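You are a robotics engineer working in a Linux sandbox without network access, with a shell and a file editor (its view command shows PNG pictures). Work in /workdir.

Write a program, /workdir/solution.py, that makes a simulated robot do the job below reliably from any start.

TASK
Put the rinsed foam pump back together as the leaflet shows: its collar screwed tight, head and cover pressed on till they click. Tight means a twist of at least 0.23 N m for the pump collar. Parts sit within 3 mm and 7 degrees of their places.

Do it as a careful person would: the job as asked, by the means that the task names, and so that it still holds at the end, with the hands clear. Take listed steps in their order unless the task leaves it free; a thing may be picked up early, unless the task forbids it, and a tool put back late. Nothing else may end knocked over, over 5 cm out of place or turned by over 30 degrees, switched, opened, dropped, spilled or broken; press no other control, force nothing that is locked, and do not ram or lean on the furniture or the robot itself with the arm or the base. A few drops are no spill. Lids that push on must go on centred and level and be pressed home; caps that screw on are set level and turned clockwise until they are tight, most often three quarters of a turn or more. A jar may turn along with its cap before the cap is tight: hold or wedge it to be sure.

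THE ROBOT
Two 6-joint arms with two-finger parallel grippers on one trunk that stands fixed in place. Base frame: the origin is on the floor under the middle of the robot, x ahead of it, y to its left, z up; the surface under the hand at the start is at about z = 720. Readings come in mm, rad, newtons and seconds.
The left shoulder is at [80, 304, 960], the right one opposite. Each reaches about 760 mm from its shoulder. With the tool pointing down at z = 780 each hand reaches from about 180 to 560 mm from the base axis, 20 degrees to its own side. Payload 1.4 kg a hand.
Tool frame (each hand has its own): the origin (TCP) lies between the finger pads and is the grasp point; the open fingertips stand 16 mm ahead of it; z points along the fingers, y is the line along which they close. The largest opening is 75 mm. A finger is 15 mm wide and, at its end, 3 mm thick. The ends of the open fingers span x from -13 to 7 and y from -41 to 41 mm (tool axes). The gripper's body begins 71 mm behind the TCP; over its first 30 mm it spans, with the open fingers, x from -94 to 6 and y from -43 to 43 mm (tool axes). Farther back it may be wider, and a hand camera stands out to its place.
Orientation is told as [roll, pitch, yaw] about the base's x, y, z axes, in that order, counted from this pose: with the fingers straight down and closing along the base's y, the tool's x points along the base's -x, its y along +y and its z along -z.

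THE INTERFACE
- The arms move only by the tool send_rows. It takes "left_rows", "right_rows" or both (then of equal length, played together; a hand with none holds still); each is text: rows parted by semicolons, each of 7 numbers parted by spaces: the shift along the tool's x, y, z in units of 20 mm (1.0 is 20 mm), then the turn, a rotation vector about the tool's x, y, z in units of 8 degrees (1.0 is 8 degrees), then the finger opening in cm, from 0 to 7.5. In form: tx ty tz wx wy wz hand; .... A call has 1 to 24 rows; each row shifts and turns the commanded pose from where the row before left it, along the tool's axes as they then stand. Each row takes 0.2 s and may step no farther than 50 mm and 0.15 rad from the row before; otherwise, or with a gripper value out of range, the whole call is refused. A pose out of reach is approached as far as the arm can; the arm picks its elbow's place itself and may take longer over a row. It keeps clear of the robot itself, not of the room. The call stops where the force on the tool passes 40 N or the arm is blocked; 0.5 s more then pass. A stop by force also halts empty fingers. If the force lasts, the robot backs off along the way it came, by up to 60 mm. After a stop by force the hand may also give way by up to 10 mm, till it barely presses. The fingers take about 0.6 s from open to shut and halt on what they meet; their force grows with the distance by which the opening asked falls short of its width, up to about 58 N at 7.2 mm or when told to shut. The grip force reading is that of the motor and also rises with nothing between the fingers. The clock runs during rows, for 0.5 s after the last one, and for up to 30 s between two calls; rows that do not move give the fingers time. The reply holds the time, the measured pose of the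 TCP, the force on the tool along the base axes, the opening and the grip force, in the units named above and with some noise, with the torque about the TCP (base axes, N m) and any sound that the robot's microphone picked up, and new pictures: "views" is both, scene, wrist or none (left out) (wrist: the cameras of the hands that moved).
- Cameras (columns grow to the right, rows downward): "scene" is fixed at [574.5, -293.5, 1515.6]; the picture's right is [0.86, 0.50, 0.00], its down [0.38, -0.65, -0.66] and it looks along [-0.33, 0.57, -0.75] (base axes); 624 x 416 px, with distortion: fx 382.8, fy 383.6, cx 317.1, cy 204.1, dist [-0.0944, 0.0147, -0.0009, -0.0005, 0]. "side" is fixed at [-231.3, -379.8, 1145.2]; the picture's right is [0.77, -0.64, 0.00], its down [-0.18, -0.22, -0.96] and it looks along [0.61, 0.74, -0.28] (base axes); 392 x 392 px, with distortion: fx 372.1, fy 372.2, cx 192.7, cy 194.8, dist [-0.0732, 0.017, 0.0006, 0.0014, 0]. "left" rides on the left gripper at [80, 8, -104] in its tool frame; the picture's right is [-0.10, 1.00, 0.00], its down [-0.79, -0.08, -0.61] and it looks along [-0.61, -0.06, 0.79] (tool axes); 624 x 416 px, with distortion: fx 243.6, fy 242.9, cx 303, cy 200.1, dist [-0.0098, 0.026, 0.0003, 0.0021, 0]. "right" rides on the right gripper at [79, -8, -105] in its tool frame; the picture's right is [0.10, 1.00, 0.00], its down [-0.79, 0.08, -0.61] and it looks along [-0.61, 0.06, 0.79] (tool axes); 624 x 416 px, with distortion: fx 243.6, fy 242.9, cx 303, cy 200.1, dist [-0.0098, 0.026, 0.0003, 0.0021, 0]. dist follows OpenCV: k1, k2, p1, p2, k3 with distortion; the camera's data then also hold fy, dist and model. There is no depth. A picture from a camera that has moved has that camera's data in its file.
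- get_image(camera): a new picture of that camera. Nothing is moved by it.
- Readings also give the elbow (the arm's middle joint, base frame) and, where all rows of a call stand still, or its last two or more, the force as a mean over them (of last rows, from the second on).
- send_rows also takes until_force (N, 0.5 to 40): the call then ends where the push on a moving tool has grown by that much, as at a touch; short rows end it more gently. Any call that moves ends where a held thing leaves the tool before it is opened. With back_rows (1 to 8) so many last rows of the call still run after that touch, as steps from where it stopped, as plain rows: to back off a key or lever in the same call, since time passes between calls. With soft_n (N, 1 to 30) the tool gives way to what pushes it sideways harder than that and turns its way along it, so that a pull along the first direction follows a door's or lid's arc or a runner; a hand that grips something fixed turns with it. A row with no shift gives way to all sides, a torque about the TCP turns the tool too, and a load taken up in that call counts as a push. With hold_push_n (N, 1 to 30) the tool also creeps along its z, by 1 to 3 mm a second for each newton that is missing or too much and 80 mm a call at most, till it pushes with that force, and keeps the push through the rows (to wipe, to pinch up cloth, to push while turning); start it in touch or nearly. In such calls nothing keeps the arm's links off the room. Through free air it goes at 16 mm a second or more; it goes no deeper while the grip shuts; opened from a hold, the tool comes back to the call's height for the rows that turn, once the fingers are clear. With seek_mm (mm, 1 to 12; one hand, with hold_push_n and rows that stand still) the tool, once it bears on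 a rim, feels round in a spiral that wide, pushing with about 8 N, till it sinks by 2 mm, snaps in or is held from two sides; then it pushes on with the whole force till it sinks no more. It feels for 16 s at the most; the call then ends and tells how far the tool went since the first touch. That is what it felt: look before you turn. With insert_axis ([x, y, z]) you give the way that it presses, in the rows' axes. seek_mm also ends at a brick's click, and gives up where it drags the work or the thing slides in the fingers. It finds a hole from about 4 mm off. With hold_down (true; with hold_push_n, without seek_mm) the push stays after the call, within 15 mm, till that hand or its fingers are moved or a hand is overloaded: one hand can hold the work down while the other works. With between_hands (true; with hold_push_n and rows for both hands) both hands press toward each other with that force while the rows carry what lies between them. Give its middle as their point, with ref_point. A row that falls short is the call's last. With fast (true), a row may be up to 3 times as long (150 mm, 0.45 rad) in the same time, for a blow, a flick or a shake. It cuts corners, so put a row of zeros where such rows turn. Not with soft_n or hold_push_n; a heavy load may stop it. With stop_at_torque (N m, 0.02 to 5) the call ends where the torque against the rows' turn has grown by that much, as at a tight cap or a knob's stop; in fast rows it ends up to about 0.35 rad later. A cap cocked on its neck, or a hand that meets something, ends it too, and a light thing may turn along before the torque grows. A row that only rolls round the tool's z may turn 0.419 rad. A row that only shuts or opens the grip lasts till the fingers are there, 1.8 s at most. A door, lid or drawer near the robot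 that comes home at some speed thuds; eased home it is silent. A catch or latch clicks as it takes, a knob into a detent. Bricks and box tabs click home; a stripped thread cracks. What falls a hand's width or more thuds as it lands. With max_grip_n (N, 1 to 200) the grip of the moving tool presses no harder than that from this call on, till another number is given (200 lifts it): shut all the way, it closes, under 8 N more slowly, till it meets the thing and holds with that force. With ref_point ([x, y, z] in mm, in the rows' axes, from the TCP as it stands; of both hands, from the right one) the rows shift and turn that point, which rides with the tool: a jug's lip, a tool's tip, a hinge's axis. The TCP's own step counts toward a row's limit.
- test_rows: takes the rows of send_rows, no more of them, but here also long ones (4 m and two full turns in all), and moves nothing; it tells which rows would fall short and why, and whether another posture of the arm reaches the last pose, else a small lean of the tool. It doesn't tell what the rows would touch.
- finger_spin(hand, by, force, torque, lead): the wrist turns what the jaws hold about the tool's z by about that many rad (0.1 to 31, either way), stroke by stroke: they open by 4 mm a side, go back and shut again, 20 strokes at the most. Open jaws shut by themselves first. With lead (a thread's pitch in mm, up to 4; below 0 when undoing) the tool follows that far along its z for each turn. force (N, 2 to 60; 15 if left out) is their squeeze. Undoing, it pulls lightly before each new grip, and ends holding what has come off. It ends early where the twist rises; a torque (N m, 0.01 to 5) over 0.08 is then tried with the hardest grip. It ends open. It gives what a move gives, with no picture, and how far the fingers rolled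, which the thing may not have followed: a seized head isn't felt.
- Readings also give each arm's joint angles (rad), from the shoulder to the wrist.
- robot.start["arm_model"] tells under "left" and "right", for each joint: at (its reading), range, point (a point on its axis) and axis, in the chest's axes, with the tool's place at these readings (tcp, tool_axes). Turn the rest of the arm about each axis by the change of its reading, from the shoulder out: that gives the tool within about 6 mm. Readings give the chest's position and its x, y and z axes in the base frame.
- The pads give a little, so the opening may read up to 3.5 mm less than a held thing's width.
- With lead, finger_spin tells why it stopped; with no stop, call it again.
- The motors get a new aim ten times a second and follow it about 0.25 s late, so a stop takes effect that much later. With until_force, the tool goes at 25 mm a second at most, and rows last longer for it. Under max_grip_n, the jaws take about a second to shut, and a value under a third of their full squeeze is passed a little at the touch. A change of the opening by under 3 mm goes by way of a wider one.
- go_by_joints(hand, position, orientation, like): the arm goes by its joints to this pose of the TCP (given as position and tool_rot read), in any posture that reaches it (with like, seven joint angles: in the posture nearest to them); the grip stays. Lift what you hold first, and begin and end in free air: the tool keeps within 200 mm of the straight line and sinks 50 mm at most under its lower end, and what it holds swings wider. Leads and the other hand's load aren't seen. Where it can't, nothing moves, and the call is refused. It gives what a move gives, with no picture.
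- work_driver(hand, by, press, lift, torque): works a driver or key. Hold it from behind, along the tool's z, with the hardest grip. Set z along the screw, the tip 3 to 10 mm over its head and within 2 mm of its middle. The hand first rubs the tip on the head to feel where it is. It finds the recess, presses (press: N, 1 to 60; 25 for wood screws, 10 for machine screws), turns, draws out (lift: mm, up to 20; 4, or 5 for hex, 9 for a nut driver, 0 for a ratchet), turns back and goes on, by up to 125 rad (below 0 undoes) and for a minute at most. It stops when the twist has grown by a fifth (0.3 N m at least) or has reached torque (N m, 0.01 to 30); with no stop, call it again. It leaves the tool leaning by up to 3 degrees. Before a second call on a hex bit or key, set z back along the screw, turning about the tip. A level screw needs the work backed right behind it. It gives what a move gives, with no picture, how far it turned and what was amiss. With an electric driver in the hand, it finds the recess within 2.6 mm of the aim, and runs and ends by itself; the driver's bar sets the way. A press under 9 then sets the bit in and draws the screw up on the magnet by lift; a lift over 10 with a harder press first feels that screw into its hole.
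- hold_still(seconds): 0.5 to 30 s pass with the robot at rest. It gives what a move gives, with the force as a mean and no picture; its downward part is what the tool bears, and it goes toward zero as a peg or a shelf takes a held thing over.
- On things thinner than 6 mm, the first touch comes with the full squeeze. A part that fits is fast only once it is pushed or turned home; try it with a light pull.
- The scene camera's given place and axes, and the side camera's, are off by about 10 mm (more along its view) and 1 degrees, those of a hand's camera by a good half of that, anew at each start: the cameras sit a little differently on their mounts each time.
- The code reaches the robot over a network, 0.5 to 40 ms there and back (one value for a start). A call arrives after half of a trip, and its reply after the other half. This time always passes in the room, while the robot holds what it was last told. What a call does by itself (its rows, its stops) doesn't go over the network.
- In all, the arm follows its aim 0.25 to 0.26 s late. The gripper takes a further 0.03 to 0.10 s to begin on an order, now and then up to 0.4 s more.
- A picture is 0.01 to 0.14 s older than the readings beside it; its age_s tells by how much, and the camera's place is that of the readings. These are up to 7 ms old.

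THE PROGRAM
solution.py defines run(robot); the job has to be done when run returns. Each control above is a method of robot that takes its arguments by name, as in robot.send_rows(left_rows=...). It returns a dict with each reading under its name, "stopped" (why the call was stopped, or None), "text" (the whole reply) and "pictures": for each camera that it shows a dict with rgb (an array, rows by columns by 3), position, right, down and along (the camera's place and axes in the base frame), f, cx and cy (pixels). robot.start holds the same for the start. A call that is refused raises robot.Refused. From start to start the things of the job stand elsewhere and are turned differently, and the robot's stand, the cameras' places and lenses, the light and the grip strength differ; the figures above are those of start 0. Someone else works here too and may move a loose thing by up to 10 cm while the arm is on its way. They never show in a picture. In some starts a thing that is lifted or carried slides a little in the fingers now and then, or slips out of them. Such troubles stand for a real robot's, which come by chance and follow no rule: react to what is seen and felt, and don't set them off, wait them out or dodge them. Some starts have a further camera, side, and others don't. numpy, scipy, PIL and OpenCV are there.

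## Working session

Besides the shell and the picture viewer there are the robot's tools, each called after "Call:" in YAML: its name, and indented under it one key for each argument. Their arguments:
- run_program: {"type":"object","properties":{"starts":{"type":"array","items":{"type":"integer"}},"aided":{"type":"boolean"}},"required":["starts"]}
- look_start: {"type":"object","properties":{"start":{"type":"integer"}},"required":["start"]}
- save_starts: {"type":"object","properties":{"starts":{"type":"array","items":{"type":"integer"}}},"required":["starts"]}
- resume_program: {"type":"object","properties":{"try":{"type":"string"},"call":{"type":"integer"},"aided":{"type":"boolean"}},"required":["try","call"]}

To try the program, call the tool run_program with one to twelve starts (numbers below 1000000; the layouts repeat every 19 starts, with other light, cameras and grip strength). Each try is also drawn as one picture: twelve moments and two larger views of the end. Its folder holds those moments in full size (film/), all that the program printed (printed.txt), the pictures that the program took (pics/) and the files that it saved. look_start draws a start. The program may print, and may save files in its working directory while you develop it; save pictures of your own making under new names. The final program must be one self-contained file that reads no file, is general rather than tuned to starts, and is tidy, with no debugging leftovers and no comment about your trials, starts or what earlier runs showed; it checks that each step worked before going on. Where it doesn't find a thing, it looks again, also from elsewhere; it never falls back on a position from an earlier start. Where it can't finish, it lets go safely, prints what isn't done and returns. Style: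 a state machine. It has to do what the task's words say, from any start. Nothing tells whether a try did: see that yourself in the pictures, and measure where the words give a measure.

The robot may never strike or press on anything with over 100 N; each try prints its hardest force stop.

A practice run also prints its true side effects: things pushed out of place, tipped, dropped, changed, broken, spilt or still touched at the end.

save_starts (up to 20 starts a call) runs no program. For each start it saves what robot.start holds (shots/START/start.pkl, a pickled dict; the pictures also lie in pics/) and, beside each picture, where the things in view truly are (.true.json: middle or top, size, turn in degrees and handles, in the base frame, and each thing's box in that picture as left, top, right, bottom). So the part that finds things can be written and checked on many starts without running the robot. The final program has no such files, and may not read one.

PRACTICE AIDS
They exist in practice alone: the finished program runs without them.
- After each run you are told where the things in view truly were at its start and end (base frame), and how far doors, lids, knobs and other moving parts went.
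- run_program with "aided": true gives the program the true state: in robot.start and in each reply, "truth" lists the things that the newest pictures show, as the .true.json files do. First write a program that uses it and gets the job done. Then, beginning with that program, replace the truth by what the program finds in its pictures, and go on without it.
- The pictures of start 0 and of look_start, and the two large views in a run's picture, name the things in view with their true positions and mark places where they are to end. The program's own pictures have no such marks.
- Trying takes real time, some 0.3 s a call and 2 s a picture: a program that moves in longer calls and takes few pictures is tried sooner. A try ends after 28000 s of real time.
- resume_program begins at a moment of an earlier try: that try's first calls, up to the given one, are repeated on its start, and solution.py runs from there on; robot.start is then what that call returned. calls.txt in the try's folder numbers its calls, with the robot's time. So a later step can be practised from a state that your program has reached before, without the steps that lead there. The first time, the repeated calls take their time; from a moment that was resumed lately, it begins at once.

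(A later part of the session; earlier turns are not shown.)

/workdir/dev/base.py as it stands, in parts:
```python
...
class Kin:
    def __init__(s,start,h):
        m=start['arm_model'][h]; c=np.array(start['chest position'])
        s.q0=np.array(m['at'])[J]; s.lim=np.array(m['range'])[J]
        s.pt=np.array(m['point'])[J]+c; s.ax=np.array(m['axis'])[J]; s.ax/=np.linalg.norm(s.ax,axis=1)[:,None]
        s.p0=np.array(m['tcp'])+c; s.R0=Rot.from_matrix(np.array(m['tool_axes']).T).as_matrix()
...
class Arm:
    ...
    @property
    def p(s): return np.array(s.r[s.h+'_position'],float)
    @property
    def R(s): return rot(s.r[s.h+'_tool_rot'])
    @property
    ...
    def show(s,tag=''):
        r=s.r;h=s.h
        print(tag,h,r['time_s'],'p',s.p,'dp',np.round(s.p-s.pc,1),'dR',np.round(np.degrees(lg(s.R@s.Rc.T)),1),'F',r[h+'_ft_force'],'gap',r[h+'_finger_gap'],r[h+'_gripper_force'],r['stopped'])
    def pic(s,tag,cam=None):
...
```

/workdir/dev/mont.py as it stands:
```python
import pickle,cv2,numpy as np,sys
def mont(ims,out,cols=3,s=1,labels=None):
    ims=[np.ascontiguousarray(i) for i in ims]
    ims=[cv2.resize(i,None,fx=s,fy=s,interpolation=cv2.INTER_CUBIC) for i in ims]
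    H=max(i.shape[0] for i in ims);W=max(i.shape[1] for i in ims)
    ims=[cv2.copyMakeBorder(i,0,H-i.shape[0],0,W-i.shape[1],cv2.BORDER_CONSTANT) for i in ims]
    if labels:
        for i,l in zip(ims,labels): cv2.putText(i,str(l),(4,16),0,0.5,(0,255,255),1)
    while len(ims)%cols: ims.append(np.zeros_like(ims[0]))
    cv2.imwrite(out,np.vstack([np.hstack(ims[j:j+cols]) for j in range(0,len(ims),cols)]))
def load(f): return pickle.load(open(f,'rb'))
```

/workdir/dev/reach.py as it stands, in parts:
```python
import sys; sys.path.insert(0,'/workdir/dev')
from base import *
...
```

Call:
run_program:
  starts: [0,13]
  aided: true

```text
start 0: the program ran to its end; ended at 137 s after 125 calls; force stops 0; side effects: none; picture: runs/005_start0/film.png
truly, at the start (base frame, mm): pump bottle middle [304.0, 473.0, 779.0], turned -115.0 degrees; pump barrel middle [323.0, 160.0, 732.0], turned 41.0 degrees; pump spring middle [424.0, 113.0, 738.0], turned -70.0 degrees; valve pin middle [326.0, 352.0, 748.0], turned -91.0 degrees; pump piston middle [365.0, 242.0, 743.0], turned 177.0 degrees; foam mesh middle [466.0, 169.0, 730.0], turned 177.0 degrees; pump collar middle [322.0, -2.0, 735.0], turned 162.0 degrees; pump head middle [410.0, 204.0, 734.0], turned 0.0 degrees; pump cover middle [468.0, -52.0, 747.0], turned 143.0 degrees; filter housing middle [305.0, -145.0, 785.0], turned -90.0 degrees; parts holder middle [371.0, 351.0, 762.0], turned -91.0 degrees; filter housing middle [393.0, -145.0, 785.0], turned -90.0 degrees; filter housing middle [481.0, -145.0, 785.0], turned -90.0 degrees; sediment cartridge middle [305.0, -240.0, 777.0], turned -90.0 degrees; drip grid middle [227.0, -200.0, 733.0], turned -90.0 degrees; carbon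 cartridge middle [393.0, -240.0, 777.0], turned -90.0 degrees
truly, at the end (base frame, mm): pump bottle middle [304.0, 473.0, 779.0], turned -115.0 degrees; pump barrel middle [323.0, 160.0, 732.0], turned 41.0 degrees; pump spring middle [424.0, 113.0, 738.0], turned -70.0 degrees; valve pin middle [326.0, 352.0, 748.0], turned -91.0 degrees; pump piston middle [365.0, 242.0, 743.0], turned 177.0 degrees; foam mesh middle [466.0, 169.0, 730.0], turned 177.0 degrees; pump collar middle [322.0, -2.0, 735.0], turned 162.0 degrees; pump head middle [410.0, 204.0, 734.0], turned 0.0 degrees; pump cover middle [468.0, -52.0, 747.0], turned 143.0 degrees; filter housing middle [305.0, -145.0, 785.0], turned -90.0 degrees; filter housing middle [393.0, -145.0, 785.0], turned -90.0 degrees; filter housing middle [481.0, -145.0, 785.0], turned -90.0 degrees; sediment cartridge middle [305.0, -240.0, 777.0], turned -90.0 degrees; carbon cartridge middle [393.0, -240.0, 777.0], turned -90.0 degrees; drip grid middle [227.0, -200.0, 733.0], turned -90.0 degrees; ceramic cartridge middle [481.0, -240.0, 777.0], turned -90.0 degrees

 left 79.1 p [241.9  65.2 930.1] dp [ -8.4 -20.5  23.5] dR [-13.2  -8.8 -23.7] F [-0.8, 1.0, -0.3] gap 0.2 44.2 None
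 left 81.3 p [285.2 -49.  975. ] dp [-58.6 -42.6  57.8] dR [-13.7  -8.9 -23.7] F [0.5, 0.2, 0.9] gap 0.2 44.4 None
 left 82.9 p [153.2  22.5 925.7] dp [-32.2   9.8  24.5] dR [-13.   -9.  -23.4] F [2.1, -1.6, 1.1] gap 0.2 45.1 None
 left 84.3 p [211.  -16.  988.6] dp [-54.5  -4.6  41.6] dR [-13.7  -8.6 -23.3] F [-1.4, 3.2, -1.9] gap 0.2 44.3 None
 left 85.9 p [372.8  40.2 937.2] dp [-10.6 -74.9  42.3] dR [-13.2  -8.7 -23.5] F [-1.7, 0.9, -0.3] gap 0.2 44.6 None
 left 88.1 p [305.  325.4 895.8] dp [102.8 -25.3 -35.9] dR [-12.8  -9.  -23.3] F [0.3, -0.8, -1.0] gap 0.2 44.0 None
 right 92.8 p [203.   57.8 933.8] dp [-1.9  0.4  2.6] dR [ 0.5 -0.5 -0.1] F [-2.1, -4.6, -1.5] gap 0.0 44.5 None
 right 94.6 p [427.6  63.6 937.2] dp [ 0.5 -0.4  0.2] dR [ 0.2 -0.1 -0.2] F [1.6, 1.7, 0.0] gap 0.0 44.9 None
 right 96.5 p [226.1  -5.1 924.2] dp [ 1.2 -2.2 -2.1] dR [-0.3  0.1  0.1] F [2.1, 2.6, 0.4] gap 0.0 44.7 None
 right 98.0 p [334.6 113.4 919.5] dp [-0.8 -0.9  0.1] dR [ 0.4  0.1 -0.2] F [-3.4, -5.2, -1.4] gap 0.0 45.4 None
 right 99.5 p [334.8 -40.4 887.2] dp [-3.1 -1.5 -1.7] dR [-0.5  0.1 -0.1] F [-1.3, -2.2, -0.8] gap 0.0 44.4 None
 right 101.1 p [179.8  13.2 889.3] dp [-0.9  1.  -0.1] dR [0.1 0.2 0. ] F [1.2, 2.8, -0.5] gap 0.0 44.4 None
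 right 102.3 p [201.1  -4.  928.9] dp [-0.5 -0.2  0.7] dR [ 0.3 -0.1  0. ] F [-2.2, -4.0, -1.3] gap 0.0 44.4 None
 right 104.5 p [262.5 -20.6 922.8] dp [ 0.5 -0.2  1.4] dR [ 0.1 -0.2 -0.1] F [-1.8, -2.4, -0.8] gap 0.0 44.6 None
 right 106.1 p [193.5  91.3 890.7] dp [ 3.5 -0.3  1.8] dR [ 0.3 -0.1 -0. ] F [-1.2, -2.4, -0.9] gap 0.0 44.6 None
 right 107.9 p [359.7 -22.5 920.8] dp [0.3 0.2 2.7] dR [ 0.1  0.1 -0.4] F [-3.9, -4.6, -1.8] gap 0.0 44.3 None
 right 110.3 p [362.7 -15.2 910.8] dp [ 0.3  0.1 -0.7] dR [-0.4 -0.  -0.2] F [0.2, 0.1, 0.3] gap 0.0 44.0 None
 right 113.9 p [262.4  87.8 920.6] dp [ 1.4 -0.6  0.6] dR [ 0.1  0.4 -0. ] F [-1.1, -2.2, -0.4] gap 0.0 44.5 None
 right 116.2 p [326.5  18.4 910.4] dp [ 0.2  0.2 -0.9] dR [-0.2  0.  -0.2] F [0.5, 2.2, 0.0] gap 0.0 45.0 None
 right 117.8 p [192.2  65.4 920.6] dp [-1.2 -0.4  2.6] dR [-0.  -0.2 -0.1] F [-1.8, -4.8, -2.2] gap 0.0 44.1 None
 right 128.2 p [ 328.6 -150.4  928.6] dp [-1.4 -0.4 -1.4] dR [-0.2  0.3 -0.3] F [-0.7, 0.1, 0.1] gap 75.1 0.0 None
 right 129.6 p [330.5 -64.3 896.9] dp [ 0.5 -4.3 -3.1] dR [-0.5  0.6 -0.7] F [-1.4, -2.4, -0.3] gap 75.1 0.0 None

start 13: the program ran to its end; ended at 134 s after 125 calls; force stops 0; side effects: none; picture: runs/005_start13/film.png
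truly, at the start (base frame, mm): pump bottle middle [230.0, 228.0, 779.0], turned 161.0 degrees; pump barrel middle [400.0, 55.0, 732.0], turned -56.0 degrees; pump spring middle [331.0, 457.0, 738.0], turned 136.0 degrees; valve pin middle [272.0, 333.0, 748.0], turned -86.0 degrees; pump piston middle [331.0, 152.0, 743.0], turned 58.0 degrees; foam mesh middle [339.0, 267.0, 730.0], turned -160.0 degrees; pump collar middle [270.0, 16.0, 735.0], turned 43.0 degrees; pump head middle [218.0, 119.0, 734.0], turned 162.0 degrees; pump cover middle [453.0, 211.0, 747.0], turned -68.0 degrees; parts holder middle [317.0, 336.0, 762.0], turned -86.0 degrees; filter housing middle [305.0, -145.0, 785.0], turned -90.0 degrees; filter housing middle [393.0, -145.0, 785.0], turned -90.0 degrees; filter housing middle [481.0, -145.0, 785.0], turned -90.0 degrees; sediment cartridge middle [305.0, -240.0, 777.0], turned -90.0 degrees; drip grid middle [227.0, -200.0, 733.0], turned -90.0 degrees; carbon cartridge middle [393.0, -240.0, 777.0], turned -90.0 degrees
truly, at the end (base frame, mm): pump bottle middle [230.0, 228.0, 779.0], turned 161.0 degrees; pump barrel middle [400.0, 55.0, 732.0], turned -56.0 degrees; pump spring middle [331.0, 457.0, 738.0], turned 136.0 degrees; valve pin middle [272.0, 333.0, 748.0], turned -86.0 degrees; pump piston middle [331.0, 152.0, 743.0], turned 58.0 degrees; foam mesh middle [339.0, 267.0, 730.0], turned -160.0 degrees; pump collar middle [270.0, 16.0, 735.0], turned 43.0 degrees; pump head middle [218.0, 119.0, 734.0], turned 162.0 degrees; pump cover middle [453.0, 211.0, 747.0], turned -68.0 degrees; filter housing middle [305.0, -145.0, 785.0], turned -90.0 degrees; filter housing middle [393.0, -145.0, 785.0], turned -90.0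 degrees; filter housing middle [481.0, -145.0, 785.0], turned -90.0 degrees; sediment cartridge middle [305.0, -240.0, 777.0], turned -90.0 degrees; carbon cartridge middle [393.0, -240.0, 777.0], turned -90.0 degrees; drip grid middle [227.0, -200.0, 733.0], turned -90.0 degrees; ceramic cartridge middle [481.0, -240.0, 777.0], turned -90.0 degrees
 41.9 None
 left 77.3 p [243.3  66.5 926.6] dp [ -7.  -19.2  20. ] dR [-13.2  -8.7 -22.9] F [-1.2, 1.8, -1.3] gap 0.0 41.8 None
 left 79.4 p [290.1 -46.9 973.2] dp [-53.7 -40.5  56. ] dR [-13.3  -9.1 -23. ] F [-1.9, 3.1, -1.9] gap 0.0 41.2 None
 left 81.0 p [156.6  23.8 926.2] dp [-28.8  11.1  25. ] dR [-12.9  -8.7 -22.7] F [1.9, -0.9, 1.1] gap 0.0 41.4 None
 left 82.5 p [214.  -15.4 989.5] dp [-51.5  -4.   42.5] dR [-13.2  -8.6 -22.6] F [1.3, -3.2, 0.8] gap 0.0 41.7 None
 left 84.0 p [374.8  42.7 938.6] dp [ -8.6 -72.4  43.7] dR [-13.1  -9.2 -22.9] F [-2.9, 1.9, -0.6] gap 0.0 41.1 None
 left 86.2 p [302.8 330.2 894.4] dp [100.6 -20.5 -37.3] dR [-13.   -9.2 -22.9] F [2.3, -0.2, 0.9] gap 0.0 41.7 None
 right 90.8 p [203.5  55.6 932.8] dp [-1.4 -1.8  1.6] dR [ 0.  -0.2  0.2] F [-2.8, -4.7, -0.3] gap 0.0 41.4 None
 right 92.6 p [426.1  66.3 940. ] dp [-1.   2.3  3. ] dR [-0.1 -0.1 -0. ] F [-6.0, -5.6, -2.1] gap 0.0 41.5 None
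 right 94.3 p [224.6  -1.1 926. ] dp [-0.3  1.8 -0.3] dR [-0.3 -0.2 -0. ] F [1.9, 2.3, 0.5] gap 0.0 42.2 None
 right 96.0 p [337.1 115.3 921.8] dp [1.7 1.  2.4] dR [ 0.6  0.  -0.1] F [3.7, 5.7, 0.9] gap 0.0 41.2 None
 right 97.3 p [339.5 -36.8 886.7] dp [ 1.6  2.1 -2.2] dR [-0.3  0.2  0.3] F [1.6, 3.3, 1.1] gap 0.0 41.3 None
 right 98.9 p [180.2  13.3 887.6] dp [-0.5  1.1 -1.8] dR [-0.   0.3  0.5] F [0.3, 0.0, -2.0] gap 0.0 42.2 None
 right 100.0 p [201.1  -3.1 928.1] dp [-0.5  0.7 -0.1] dR [ 0.  -0.1  0.2] F [-0.5, 3.4, 0.8] gap 0.0 41.0 None
 right 102.2 p [261.9 -19.9 923. ] dp [-0.1  0.5  1.6] dR [ 0.3 -0.4  0.1] F [-1.2, -1.7, -0.1] gap 0.0 41.6 None
 right 103.7 p [191.7  91.2 890.6] dp [ 1.7 -0.4  1.7] dR [ 0.1 -0.1  0.3] F [-2.6, -3.5, -0.7] gap 0.0 41.7 None
 right 105.5 p [358.2 -22.5 916.8] dp [-1.2  0.2 -1.3] dR [-0.5  0.2 -0.1] F [2.1, 3.0, 0.6] gap 0.0 42.0 None
 right 107.8 p [362.6 -14.1 910.9] dp [ 0.2  1.2 -0.6] dR [-0.3 -0.2  0.1] F [2.2, 4.8, 1.4] gap 0.0 42.0 None
 right 111.4 p [263.5  88.7 920.6] dp [2.5 0.3 0.6] dR [ 0.3  0.1 -0.2] F [-1.3, -4.3, -0.4] gap 0.0 40.9 None
 right 113.6 p [325.1  18.9 911.2] dp [-1.2  0.7 -0.1] dR [-0.3  0.3  0.1] F [1.2, 2.0, 0.5] gap 0.0 41.7 None
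 right 115.1 p [195.8  65.1 921.7] dp [ 2.4 -0.7  3.7] dR [-0.3 -0.1 -0.1] F [-1.4, -1.5, -0.9] gap 0.0 41.3 None
 right 125.5 p [ 329.6 -150.9  928.8] dp [-0.4 -0.9 -1.2] dR [-0.3  0.3 -0.6] F [1.9, 0.4, 0.3] gap 75.3 0.0 None
 right 126.8 p [330.  -62.7 899.7] dp [ 0.  -2.7 -0.3] dR [-0.2  0.3 -0.4] F [-0.9, -2.2, -0.2] gap 75.3 0.0 None
```

```bash
cd /workdir; cut -c1-150 runs/005_start0/printed.txt | sed -n 1,34p | awk '{print NR": "$0}' | grep -n -v "dR \[ *-\?0\.[0-9]* *-\?0\.[0-9]* *-\?0\.[0-9]* *\]" | head -5; python3 -c "
import sys; sys.path.insert(0,'dev')
from mont import *
for k in range(36):
    r=load('runs/005_start0/left%02d.pkl'%k)['r']
    ex=[l for l in r['text'].split('\n') if not l.startswith(('left_','right_','time','chest','left joints'))]
    if ex: print(k,ex,[x for x in r if not x.startswith(('left_','right_','time','chest','left joints'))], r['left_joint angles'])
ns=['gap75','gap25','gap0','see0','see0L','see1','see2','see2L','see3']
mont([load(f'runs/005_start13/{n}.pkl')['pic']['rgb'][::-1,::-1,::-1] for n in ns],'pics/m.png',3,1,ns)
"
```

```text
14:14:  left 31.6 p [186.  252.2 941.5] dp [ 4.1 13.9  2.5] dR [ 2.2  0.4 -1.8] F [0.4, -0.3, 1.0] gap 0.2 44.3 None
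15:15:  left 33.2 p [357.  310.4 960.9] dp [4.4 8.4 3.6] dR [ 1.7  0.4 -1.5] F [-4.5, 0.2, -1.4] gap 0.2 44.9 None
16:16:  left 34.6 p [298.  227.9 889.4] dp [ 3.9 12.1  2.6] dR [ 1.7  0.5 -1.5] F [0.2, 0.6, 1.0] gap 0.2 44.5 None
17:17:  left 36.2 p [421.  253.  906.8] dp [1.9 8.9 3.4] dR [ 2.3  0.6 -1.6] F [-3.8, 0.7, -0.7] gap 0.2 44.5 None
18:18:  left 38.4 p [213.4 322.2 903.2] dp [16.5 12.   5.9] dR [ 2.  -0.1 -3.8] F [0.7, -0.8, 0.2] gap 0.2 44.1 None
8 ["left hand out of reach, approached as far as the arm can: row 3 (row 3: the arm would meet the robot's body; short by 16.0 mm and 0.052 rad)"] ['stopped', 'text', 'left hand out of reach, approached as far as the arm can', 'truth'] [0.222, -0.506, 0.0, 2.342, 1.169, 1.414, -0.162]
12 ["left hand out of reach, approached as far as the arm can: row 8 (row 8: the arm would meet the robot's body; short by 10.0 mm and 0.035 rad)"] ['stopped', 'text', 'left hand out of reach, approached as far as the arm can', 'truth'] [-0.08, -0.422, 0.0, 2.447, 0.956, 1.566, -0.243]
13 ["left hand out of reach, approached as far as the arm can: row 1 (row 1: the arm would meet the robot's body; short by 23.0 mm and 0.105 rad)"] ['stopped', 'text', 'left hand out of reach, approached as far as the arm can', 'truth'] [-0.072, -0.424, 0.0, 2.447, 0.962, 1.567, -0.239]
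14 ["left hand out of reach, approached as far as the arm can: row 1 (row 1: the arm would meet the robot's body; short by 9.0 mm and 0.122 rad)"] ['stopped', 'text', 'left hand out of reach, approached as far as the arm can', 'truth'] [-0.072, -0.424, 0.0, 2.447, 0.963, 1.567, -0.241]
15 ['left hand out of reach, approached as far as the arm can: row 14 (row 14: joint 6 at its end (1 is at the shoulder); short by 8.0 mm and 0.105 rad)'] ['stopped', 'text', 'left hand out of reach, approached as far as the arm can', 'truth'] [-0.328, 0.016, 0.0, 2.171, 0.984, 1.346, -2.032]
16 ["left hand out of reach, approached as far as the arm can: row 12 (row 12: the arm would meet the robot's body; short by 11.0 mm and 0.105 rad)"] ['stopped', 'text', 'left hand out of reach, approached as far as the arm can', 'truth'] [0.098, -0.274, 0.0, 2.512, 0.873, 1.517, -0.297]
28 ["left hand out of reach, approached as far as the arm can: row 8 (row 8: the arm would meet the robot's body; short by 4.0 mm and 0.017 rad)"] ['stopped', 'text', 'left hand out of reach, approached as far as the arm can', 'truth'] [-0.087, -0.639, 0.0, 2.693, 0.803, 1.257, -0.572]
29 ['left hand out of reach, approached as far as the arm can: row 14 (row 14: joint 6 at its end (1 is at the shoulder); short by 16.0 mm and 0.122 rad)'] ['stopped', 'text', 'left hand out of reach, approached as far as the arm can', 'truth'] [-0.021, 0.021, 0.0, 2.004, 0.942, 1.328, -2.049]
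```

View /workdir/pics/m.png

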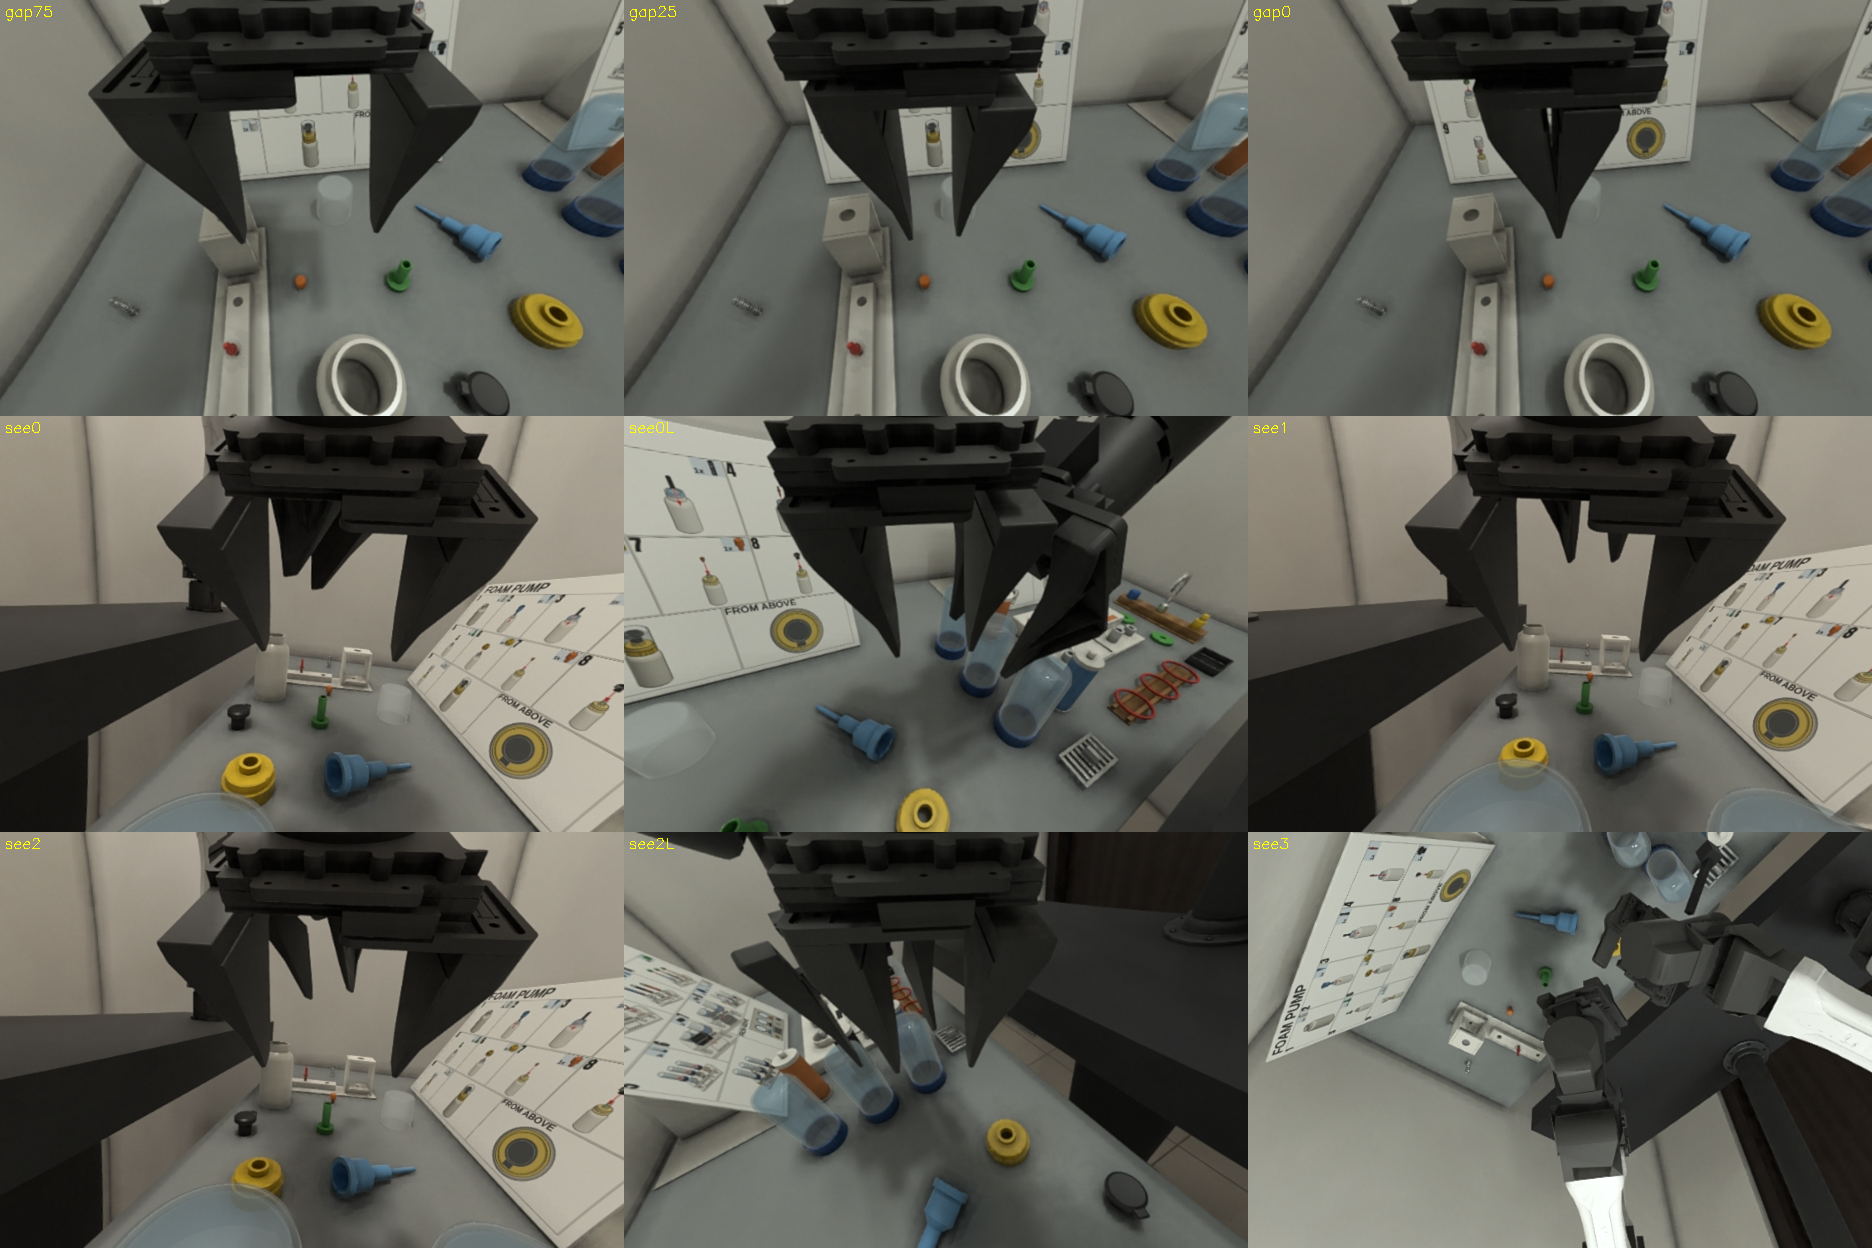

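```bash
cd /workdir; python3 -c "
import sys; sys.path.insert(0,'dev')
from mont import *
def g(f): 
    im=load(f)['pic']['rgb'][:,:,::-1]; im=(255*(im/255.)**0.55).astype(np.uint8)
    im=cv2.resize(im[150:416,120:560],None,fx=3.5,fy=3.5,interpolation=cv2.INTER_CUBIC)
    for x in range(120,560,20): cv2.line(im,(int((x-119.5)*3.5),0),(int((x-119.5)*3.5),8),(0,255,255)); cv2.putText(im,str(x),(int((x-120)*3.5),20),0,0.4,(0,255,255))
    for y in range(160,416,20): cv2.line(im,(0,int((y-149.5)*3.5)),(8,int((y-149.5)*3.5)),(0,255,255)); cv2.putText(im,str(y),(10,int((y-149)*3.5)),0,0.4,(0,255,255))
    return im
mont([g('runs/005_start13/gap75.pkl'),g('runs/005_start13/gap50.pkl')[:700]],'pics/m.png',1,1)
"
```

```text
(no output)
```

View /workdir/pics/m.png

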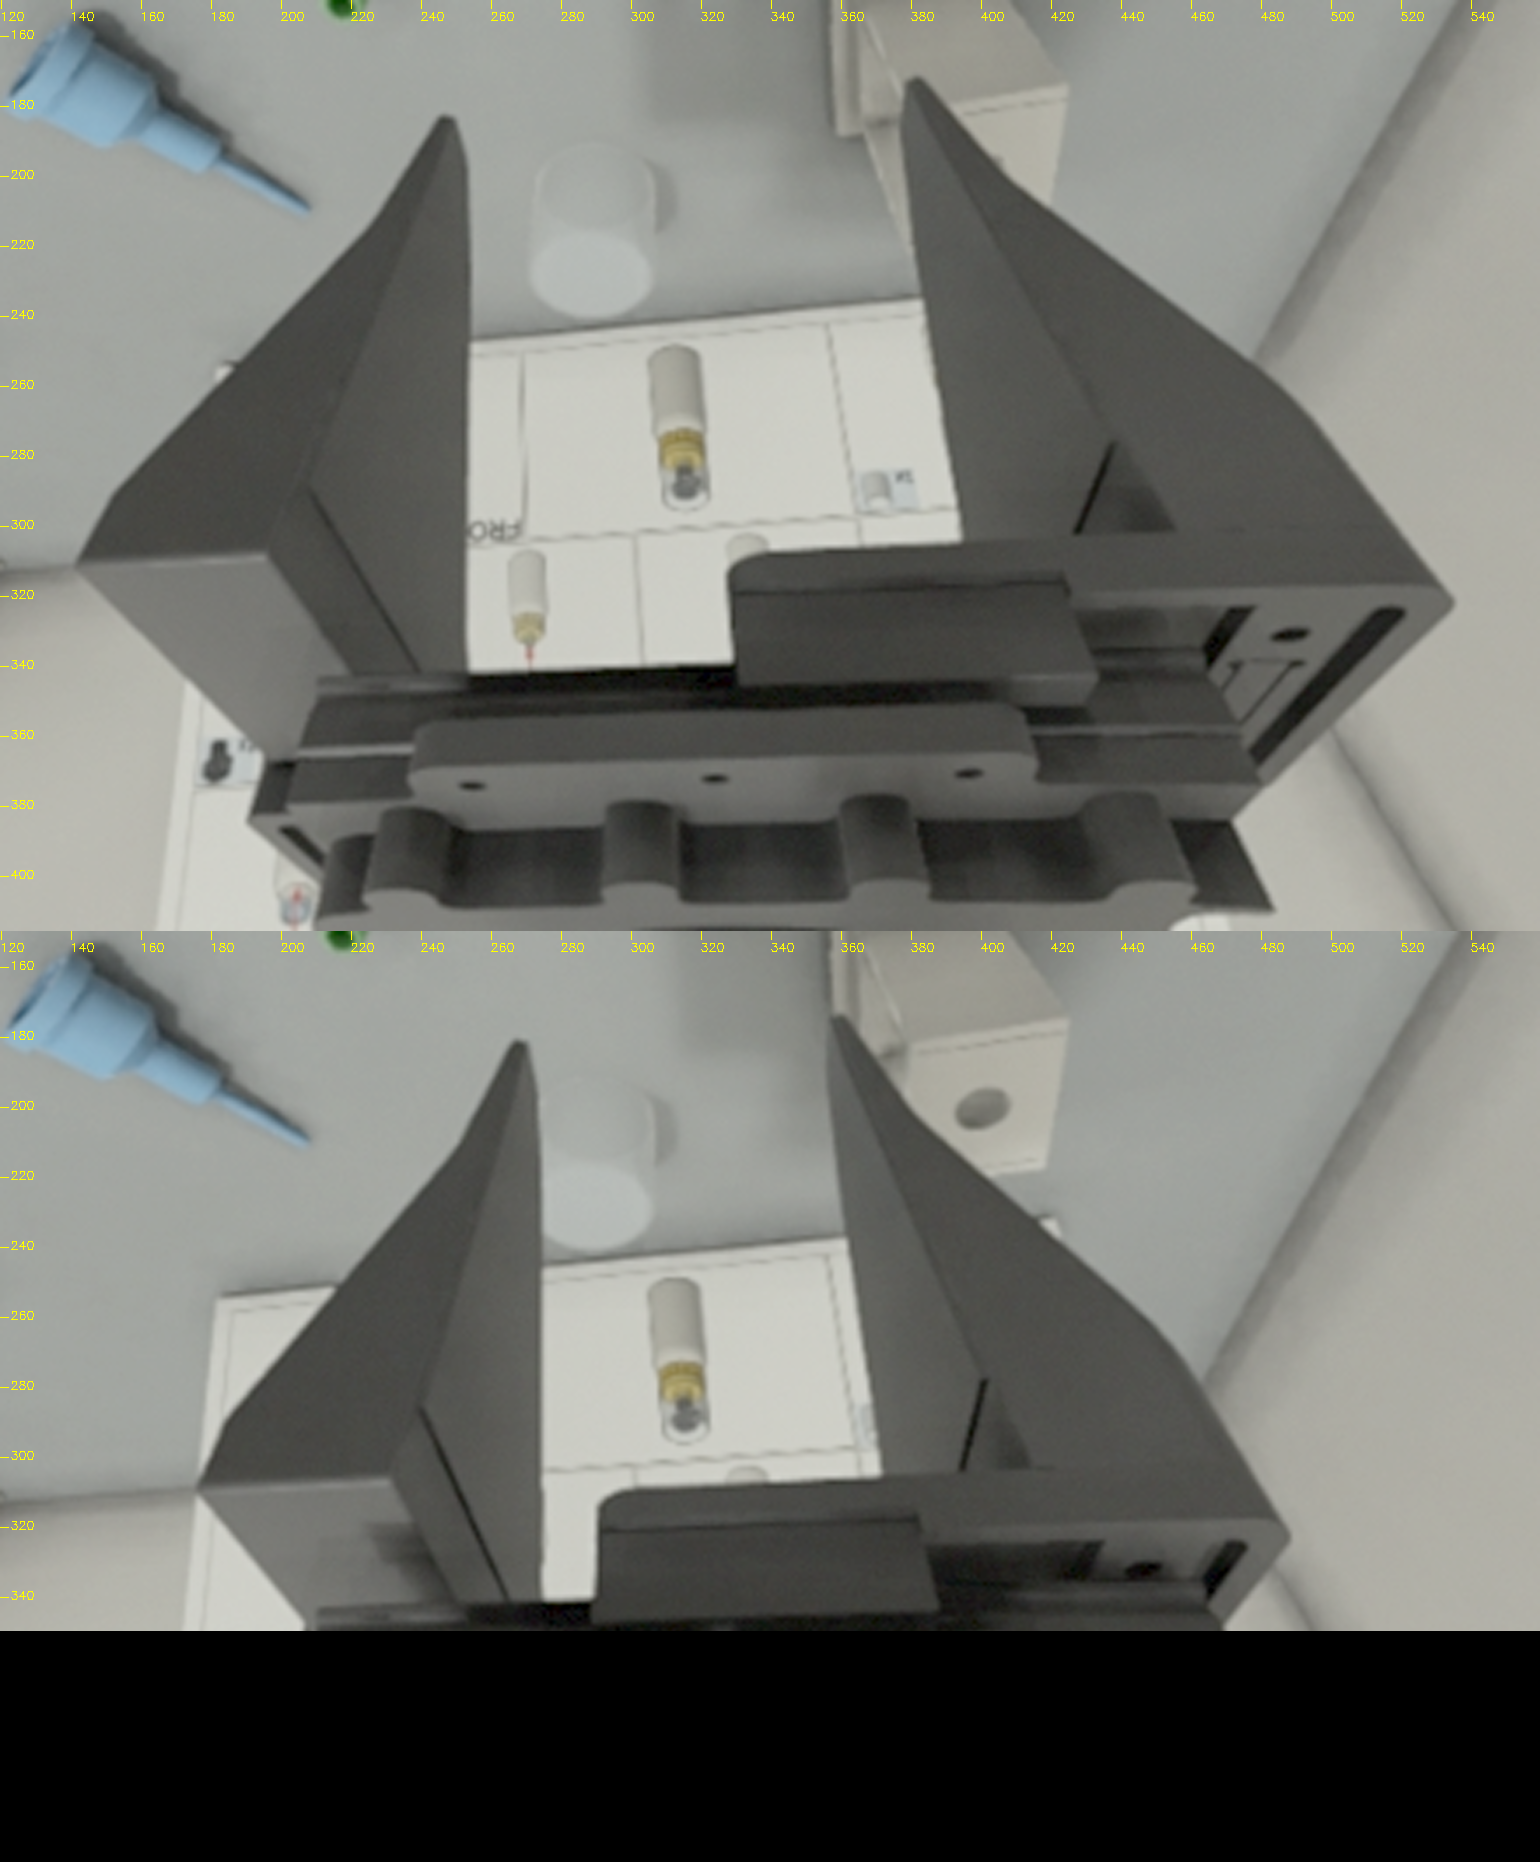

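```bash
cd /workdir; cat > dev/vis.py <<'EOF'
import numpy as np, cv2
from scipy.spatial.transform import Rotation as Rot
def rv(v): return Rot.from_rotvec(v).as_matrix()
def lg(R): return Rot.from_matrix(R).as_rotvec()
def unit(v): return v/np.linalg.norm(v,axis=-1,keepdims=True)
class Lens:
    def __init__(s,pic):
        s.f=np.array([pic['f'],pic['fy']],float); s.c=np.array([pic['cx'],pic['cy']],float); s.d=np.array(pic['dist'],float)
    def pixels(s,X):
        x=X[...,0]/X[...,2]; y=X[...,1]/X[...,2]; r=x*x+y*y; k1,k2,p1,p2,k3=s.d
        g=1+r*(k1+r*(k2+r*k3))
        return np.stack([x*g+2*p1*x*y+p2*(r+2*x*x),y*g+p1*(r+2*y*y)+2*p2*x*y],-1)*s.f+s.c
    def rays(s,uv):
        uv=np.asarray(uv,float); X=np.concatenate([(uv-s.c)/s.f,np.ones(uv.shape[:-1]+(1,))],-1)
        for _ in range(12): X[...,:2]+=0.8*(uv-s.pixels(X))/s.f
        return X
def sample(img,uv):
    sh=uv.shape[:-1]; m=uv.reshape(-1,2).astype(np.float32)
    n=len(m); pad=(-n)%256; m=np.vstack([m,np.zeros((pad,2),np.float32)]).reshape(-1,256,2)
    o=cv2.remap(img,m,None,cv2.INTER_LINEAR,borderMode=cv2.BORDER_REPLICATE)
    return o.reshape((-1,)+img.shape[2:])[:n].reshape(sh+img.shape[2:])
def find_edges(img,uv,n,reach,sign=None):
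    """offset along n of the steepest fall of img (sign +1), and its steepness"""
    t=np.arange(-reach-1.5,reach+1.51,0.5)
    tang=n[:,::-1]*[1,-1]
    P=uv[:,None]+t[None,:,None]*n[:,None]
    v=(sample(img,P)*2+sample(img,P+0.8*tang[:,None])+sample(img,P-0.8*tang[:,None]))/4
    g=(v[:,:-2]-v[:,2:]); g=(g[:,:-2]+2*g[:,1:-1]+g[:,2:])/4; t=t[2:-2]
    if sign is not None: g=np.where(sign[:,None]==0,np.abs(g),g*sign[:,None])
    pk=(g[:,1:-1]>=g[:,:-2])&(g[:,1:-1]>=g[:,2:])
    sc=np.where(pk,g[:,1:-1],0)*np.exp(-0.5*(t[1:-1]/(reach*1.0))**2)
    k=sc.argmax(1)+1; i=np.arange(len(k)); a,b,c=g[i,k-1],g[i,k],g[i,k+1]
    off=t[k]+0.25*(a-c)/np.minimum(a-2*b+c,-1e-6)
    ok=sc.max(1)>0
    return np.where(ok,off,0),np.where(ok,b,0)
EOF
cat > dev/fingers.py <<'EOF'
import sys; sys.path.insert(0,'/workdir/dev')
from vis import *; from mont import *; from base import rot
from scipy.optimize import least_squares
np.set_printoptions(suppress=True,linewidth=200,precision=2)
data=[] # (mount id, side sign, gap, grey, lens)
noms={}
for s in range(19):
    st=load(f'/workdir/shots/{s}/start.pkl')
    for h,sg in (('left',1),('right',-1)):
        p=st['pictures'][h]; R=rot(st[h+'_tool_rot'])
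        noms.setdefault(h,[]).append((R.T@(p['position']-st[h+'_position']),R.T@np.array([p['right'],p['down'],p['along']]).T))
        data.append(((s,h),sg,st[h+'_finger_gap'],p['rgb'].astype(np.float32).mean(2),Lens(p)))
for s in (0,13):
    for n in ('gap75','gap50','gap25'):
        d=load(f'/workdir/runs/005_start{s}/{n}.pkl'); data.append(((s,'left'),1,d['r']['left_finger_gap'],d['pic']['rgb'].astype(np.float32).mean(2),Lens(d['pic'])))
NOM={}
for h in noms:
    NOM[h]=(np.median([a for a,b in noms[h]],0),Rot.from_matrix([b for a,b in noms[h]]).mean().as_matrix()); print(h,NOM[h][0],lg(NOM[h][1]))
L=data[0][4]
u75=np.array([(142,311),(152,291),(227,212),(245,184),(249.5,184),(253,197),(253.5,341),(535,322),(488,261),(407,200),(383,172.5),(378.5,173),(377,186),(394.5,304)])
u50=np.array([(176,310),(185,289),(251,210),(266,181.5),(270.5,182),(273.3,196),(274.5,341),(488,323),(449,262),(380,202),(360.5,174),(356.5,174.5),(356,187),(371,305)])
side=np.r_[-np.ones(7),np.ones(7)]
c,Rc=NOM['left']
r1=L.rays(u75)@Rc.T; r2=L.rays(u50)@Rc.T
V=[]
for a,b,sd in zip(r1,r2,side):
    t=np.linalg.lstsq(np.c_[a,-b],[0,sd*12.5,0],rcond=None)[0]; V.append(c+a*t[0]-[0,sd*37.5,0])
V=np.array(V); print(V)
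V-= [0,V[[4,5,11,12],1].mean(),V[[4,5,11,12],2].mean()-16]
V[:,0]-=V[[4,5,11,12],0].mean()
SEG=[(0,1),(1,2),(2,3),(3,4),(4,5),(5,6),(7,8),(8,9),(9,10),(10,11),(11,12),(12,13)]
NS=[4,14,6,1,2,14,8,14,6,1,2,12]
ia=np.concatenate([[a]*n for (a,b),n in zip(SEG,NS)]); ib=np.concatenate([[b]*n for (a,b),n in zip(SEG,NS)])
fr=np.concatenate([np.linspace(0.15,0.85,n) if n>2 else ([0.5] if n==1 else [0.35,0.65]) for n in NS])
def outline(V,m,h,sg,gap,L):
    c,Rc=NOM[h]; Rc=Rc@rv(m[3:]/100); c=c+m[:3]
    W=(V+side[:,None]*[0,gap/2,0])*[1,sg,1]
    X=W[ia]+(W[ib]-W[ia])*fr[:,None]; T=unit(W[ib]-W[ia])
    uv=L.pixels((X-c)@Rc); t=unit(L.pixels((X+0.1*T-c)@Rc)-uv)
    n=t[:,::-1]*[1,-1]*(-side[ia]*sg)[:,None]
    return uv,n
ids=sorted({d[0] for d in data}); M={i:np.zeros(6) for i in ids}
def coarse(d):
    i,sg,gap,g,L=d; gb=cv2.GaussianBlur(np.log(g+20),(0,0),1.5); best=[]
    c,Rc=NOM[i[1]]
    W=(V+side[:,None]*[0,gap/2,0])*[1,sg,1]; X=(W[ia]+(W[ib]-W[ia])*fr[:,None]-c)@Rc
    uv0,n=outline(V,np.zeros(6),i[1],sg,gap,L)
    G=np.stack(np.meshgrid(np.arange(-14,15,1.5),np.arange(-14,15,1.5),np.arange(-24,25,2)),-1).reshape(-1,3)
    uv=L.pixels(X[None]-G[:,None]); sc=np.minimum(sample(gb,uv+3*n)-sample(gb,uv-3*n),0.6).mean(1)
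    k=sc.argmax(); return np.r_[Rc@G[k],0,0,0],sc[k]
for d in data[:38]:
    M[d[0]],sc=coarse(d)
for it,reach in enumerate([6,4,3,2,2,1.5]):
    obs=[]
    for i,sg,gap,g,L in data:
        uv,n=outline(V,M[i],i[1],sg,gap,L); off,st=find_edges(-g,uv,n,reach,np.ones(len(uv)))
        obs.append((uv+off[:,None]*n,n,st>6))
    def res(x):
        Vx=x[:42].reshape(-1,3); out=[]
        for (i,sg,gap,g,L),(p,n,ok) in zip(data,obs):
            uv,nn=outline(Vx,x[42+6*ids.index(i):][:6],i[1],sg,gap,L); out.append(((uv-p)*nn).sum(1)*ok)
        m=x[42:].reshape(-1,6)
        return np.concatenate(out+[(m[:,:3]/30).ravel(),(m[:,3:]/3).ravel(),(Vx-V).ravel()*0.05,Vx[[4,5,6,11,12,13],1]*0.5,[Vx[[4,5,11,12],0].mean()*5,(Vx[[4,5,11,12],2].mean()-16)*5]])
    from scipy.sparse import lil_matrix
    x0=np.r_[V.ravel(),np.concatenate([M[i] for i in ids])]; S=lil_matrix((len(res(x0)),len(x0))); N=len(ia); S[:,:42]=1
    for k,d in enumerate(data): j=42+6*ids.index(d[0]); S[k*N:(k+1)*N,j:j+6]=1
    b=len(data)*N
    for k in range(len(ids)):
        for j in range(3): S[b+3*k+j,42+6*k+j]=1; S[b+3*len(ids)+3*k+j,45+6*k+j]=1
    from scipy.optimize._numdiff import approx_derivative,group_columns
    grp=group_columns(S); x=x0
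    for _ in range(3):
        r=res(x); Jm=approx_derivative(res,x,method='2-point',sparsity=(S,grp)).toarray(); w=np.ones(len(r)); w[:b]=1/(1+(r[:b]/(0.15*reach))**2)
        x=x-np.linalg.solve(Jm.T@(Jm*w[:,None]),Jm.T@(w*r))
    V=x[:42].reshape(-1,3); M={i:x[42+6*k:48+6*k] for k,i in enumerate(ids)}
    print(it,np.median(np.abs(r[:b])),np.percentile(np.abs(r[:b]),90))
print(V)
for h in('left','right'):
    A=np.array([M[i] for i in ids if i[1]==h]); A[:,3:]*=0.573; print(h,A.mean(0),A.std(0))
print({i:np.round(M[i],1).tolist() for i in ids if i[0] in(0,7,13,15)})
pickle.dump((V,M,NOM),open('/workdir/dev/fing.pkl','wb'))
print(np.abs(r[:b]).reshape(len(data),-1).mean(1))
EOF
python3 dev/fingers.py
```

```text
left [  78.81    7.59 -105.63] [-0.5  -0.55  1.6 ]
right [  79.13   -8.04 -104.24] [-0.53 -0.48  1.42]
[[  0.5  -20.14 -61.29]
 [  3.41 -18.09 -55.45]
 [  2.23  -1.39 -11.34]
 [  3.06   3.66  12.27]
 [  2.43   6.09  12.84]
 [ -6.95   6.11  12.53]
 [-70.58   1.18 -43.49]
 [  0.22  29.88 -70.06]
 [  5.88  25.73 -52.63]
 [  4.16  11.91 -14.89]
 [  3.19   7.82  12.18]
 [  1.59   6.04  14.55]
 [ -8.21   6.27  15.51]
 [-50.63   7.01 -35.9 ]]
0 0.0833147626779277 0.3060553612834863
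1 0.06801326971417766 0.2542222266133387
2 0.06797653216957081 0.2606900143682525
3 0.06403385634951944 0.2529929871969168
4 0.06840953344077468 0.27470499085988337
5 0.06357786869698949 0.2533986716541193
[[  6.81 -24.67 -58.06]
 [  6.59 -24.82 -53.38]
 [  6.46  -7.22 -11.47]
 [  6.21  -2.91  13.66]
 [  7.74  -0.29  16.75]
 [ -6.     0.26  15.02]
 [-30.76  -1.09 -12.18]
 [  3.34  25.01 -60.49]
 [  5.01  23.72 -48.72]
 [  5.61   7.49 -11.09]
 [  5.49   3.26  13.59]
 [  5.61   0.38  17.43]
 [ -7.36  -0.25  14.8 ]
 [-33.59   0.89 -14.96]]
left [ 2.07  0.42 -1.04  0.03  0.04  0.01] [4.39 3.36 5.99 0.35 0.27 0.32]
right [ 0.37 -0.51  0.7  -0.02  0.1  -0.04] [4.4  3.58 7.22 0.29 0.22 0.19]
{(0, 'left'): [-7.2, -0.5, -0.4, 0.1, 0.0, -0.4], (0, 'right'): [-3.6, -0.3, 11.8, -0.1, 0.5, -0.1], (7, 'left'): [4.5, 5.8, -12.6, -0.1, 1.4, 0.0], (7, 'right'): [1.6, -3.5, 2.2, 0.4, -0.2, 0.0], (13, 'left'): [4.3, -5.4, 2.1, -0.8, -0.2, 0.3], (13, 'right'): [3.9, 4.5, -2.0, -0.7, 0.3, -0.1], (15, 'left'): [-5.6, 1.4, 8.3, 0.8, -0.1, 1.1], (15, 'right'): [6.1, 1.8, -4.6, -0.4, 0.8, -0.0]}
[0.08 0.1  0.09 0.08 0.09 0.09 0.08 0.08 0.08 0.1  0.1  0.16 0.12 0.09 0.08 0.1  0.09 0.09 0.08 0.08 0.09 0.1  0.08 0.09 0.09 0.11 0.17 0.09 0.12 0.13 0.09 0.11 0.12 0.1  0.09 0.12 0.09 0.13 0.09
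 0.12 0.27 0.12 0.12 0.17]
```

```bash
cd /workdir; python3 - <<'EOF'
s=open('dev/fingers.py').read()
s=s.replace("SEG=[","""V=np.array([[6.4,-24.8,-59.5],[6.4,-24.4,-52.5],[6.3,-7.3,-11.3],[6.3,-2.8,15.6],[6.3,0,15.8],[-6.5,0,15.6],[-58,0,-41],[5,25.3,-61],[6,23.9,-50],[6.3,7.3,-11.3],[6.3,2.8,15.6],[6.3,0,15.8],[-6.5,0,15.6],[-48,0,-30]]); V0=V.copy()
SEG=[""").replace("(Vx-V).ravel()*0.05","(Vx-V0).ravel()*0.3,((Vx[2:6]*[1,-1,1])-Vx[9:13]).ravel()*3")
open('dev/fingers.py','w').write(s)
EOF
python3 dev/fingers.py | tail -28
```

```text
 [  1.59   6.04  14.55]
 [ -8.21   6.27  15.51]
 [-50.63   7.01 -35.9 ]]
0 0.07995973876094287 0.2920979073177511
1 0.06787927316739104 0.2479905145008088
2 0.06758084522309755 0.2428794353719172
3 0.06415766337749132 0.24095756367444102
4 0.06407670765456103 0.2425638753660249
5 0.06292364788189339 0.24102569856198208
[[  6.88 -24.8  -59.48]
 [  6.57 -25.04 -52.77]
 [  6.62  -7.36 -10.89]
 [  6.46  -2.81  15.36]
 [  6.75  -0.11  16.69]
 [ -6.76   0.32  15.32]
 [-56.66  -2.73 -41.62]
 [  4.31  24.9  -60.95]
 [  5.98  23.6  -48.44]
 [  6.57   7.35 -10.92]
 [  6.44   2.81  15.36]
 [  6.74   0.16  16.66]
 [ -6.8   -0.34  15.3 ]
 [-46.93   1.91 -30.59]]
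left [ 2.54  0.39 -0.6   0.05  0.07 -0.17] [4.4  3.37 6.01 0.35 0.3  0.33]
right [ 0.83 -0.58  1.12  0.01  0.11  0.12] [4.4  3.57 7.2  0.28 0.27 0.2 ]
{(0, 'left'): [-6.8, -0.7, 0.1, 0.1, 0.2, -0.8], (0, 'right'): [-3.2, -0.8, 12.2, -0.0, 0.8, 0.0], (7, 'left'): [5.0, 5.4, -12.1, -0.1, 1.7, -0.4], (7, 'right'): [2.1, -3.1, 2.6, 0.5, -0.5, 0.4], (13, 'left'): [4.9, -5.7, 2.5, -0.9, 0.0, -0.1], (13, 'right'): [4.3, 4.5, -1.7, -0.6, 0.2, 0.2], (15, 'left'): [-5.2, 1.6, 8.9, 0.8, -0.2, 0.8], (15, 'right'): [6.6, 1.7, -4.3, -0.3, 0.9, 0.2]}
[0.08 0.1  0.08 0.08 0.1  0.09 0.07 0.11 0.08 0.1  0.11 0.15 0.13 0.07 0.08 0.08 0.1  0.07 0.1  0.08 0.08 0.08 0.07 0.08 0.09 0.12 0.12 0.09 0.13 0.13 0.08 0.11 0.12 0.09 0.07 0.12 0.08 0.13 0.1
 0.11 0.29 0.11 0.11 0.17]
```

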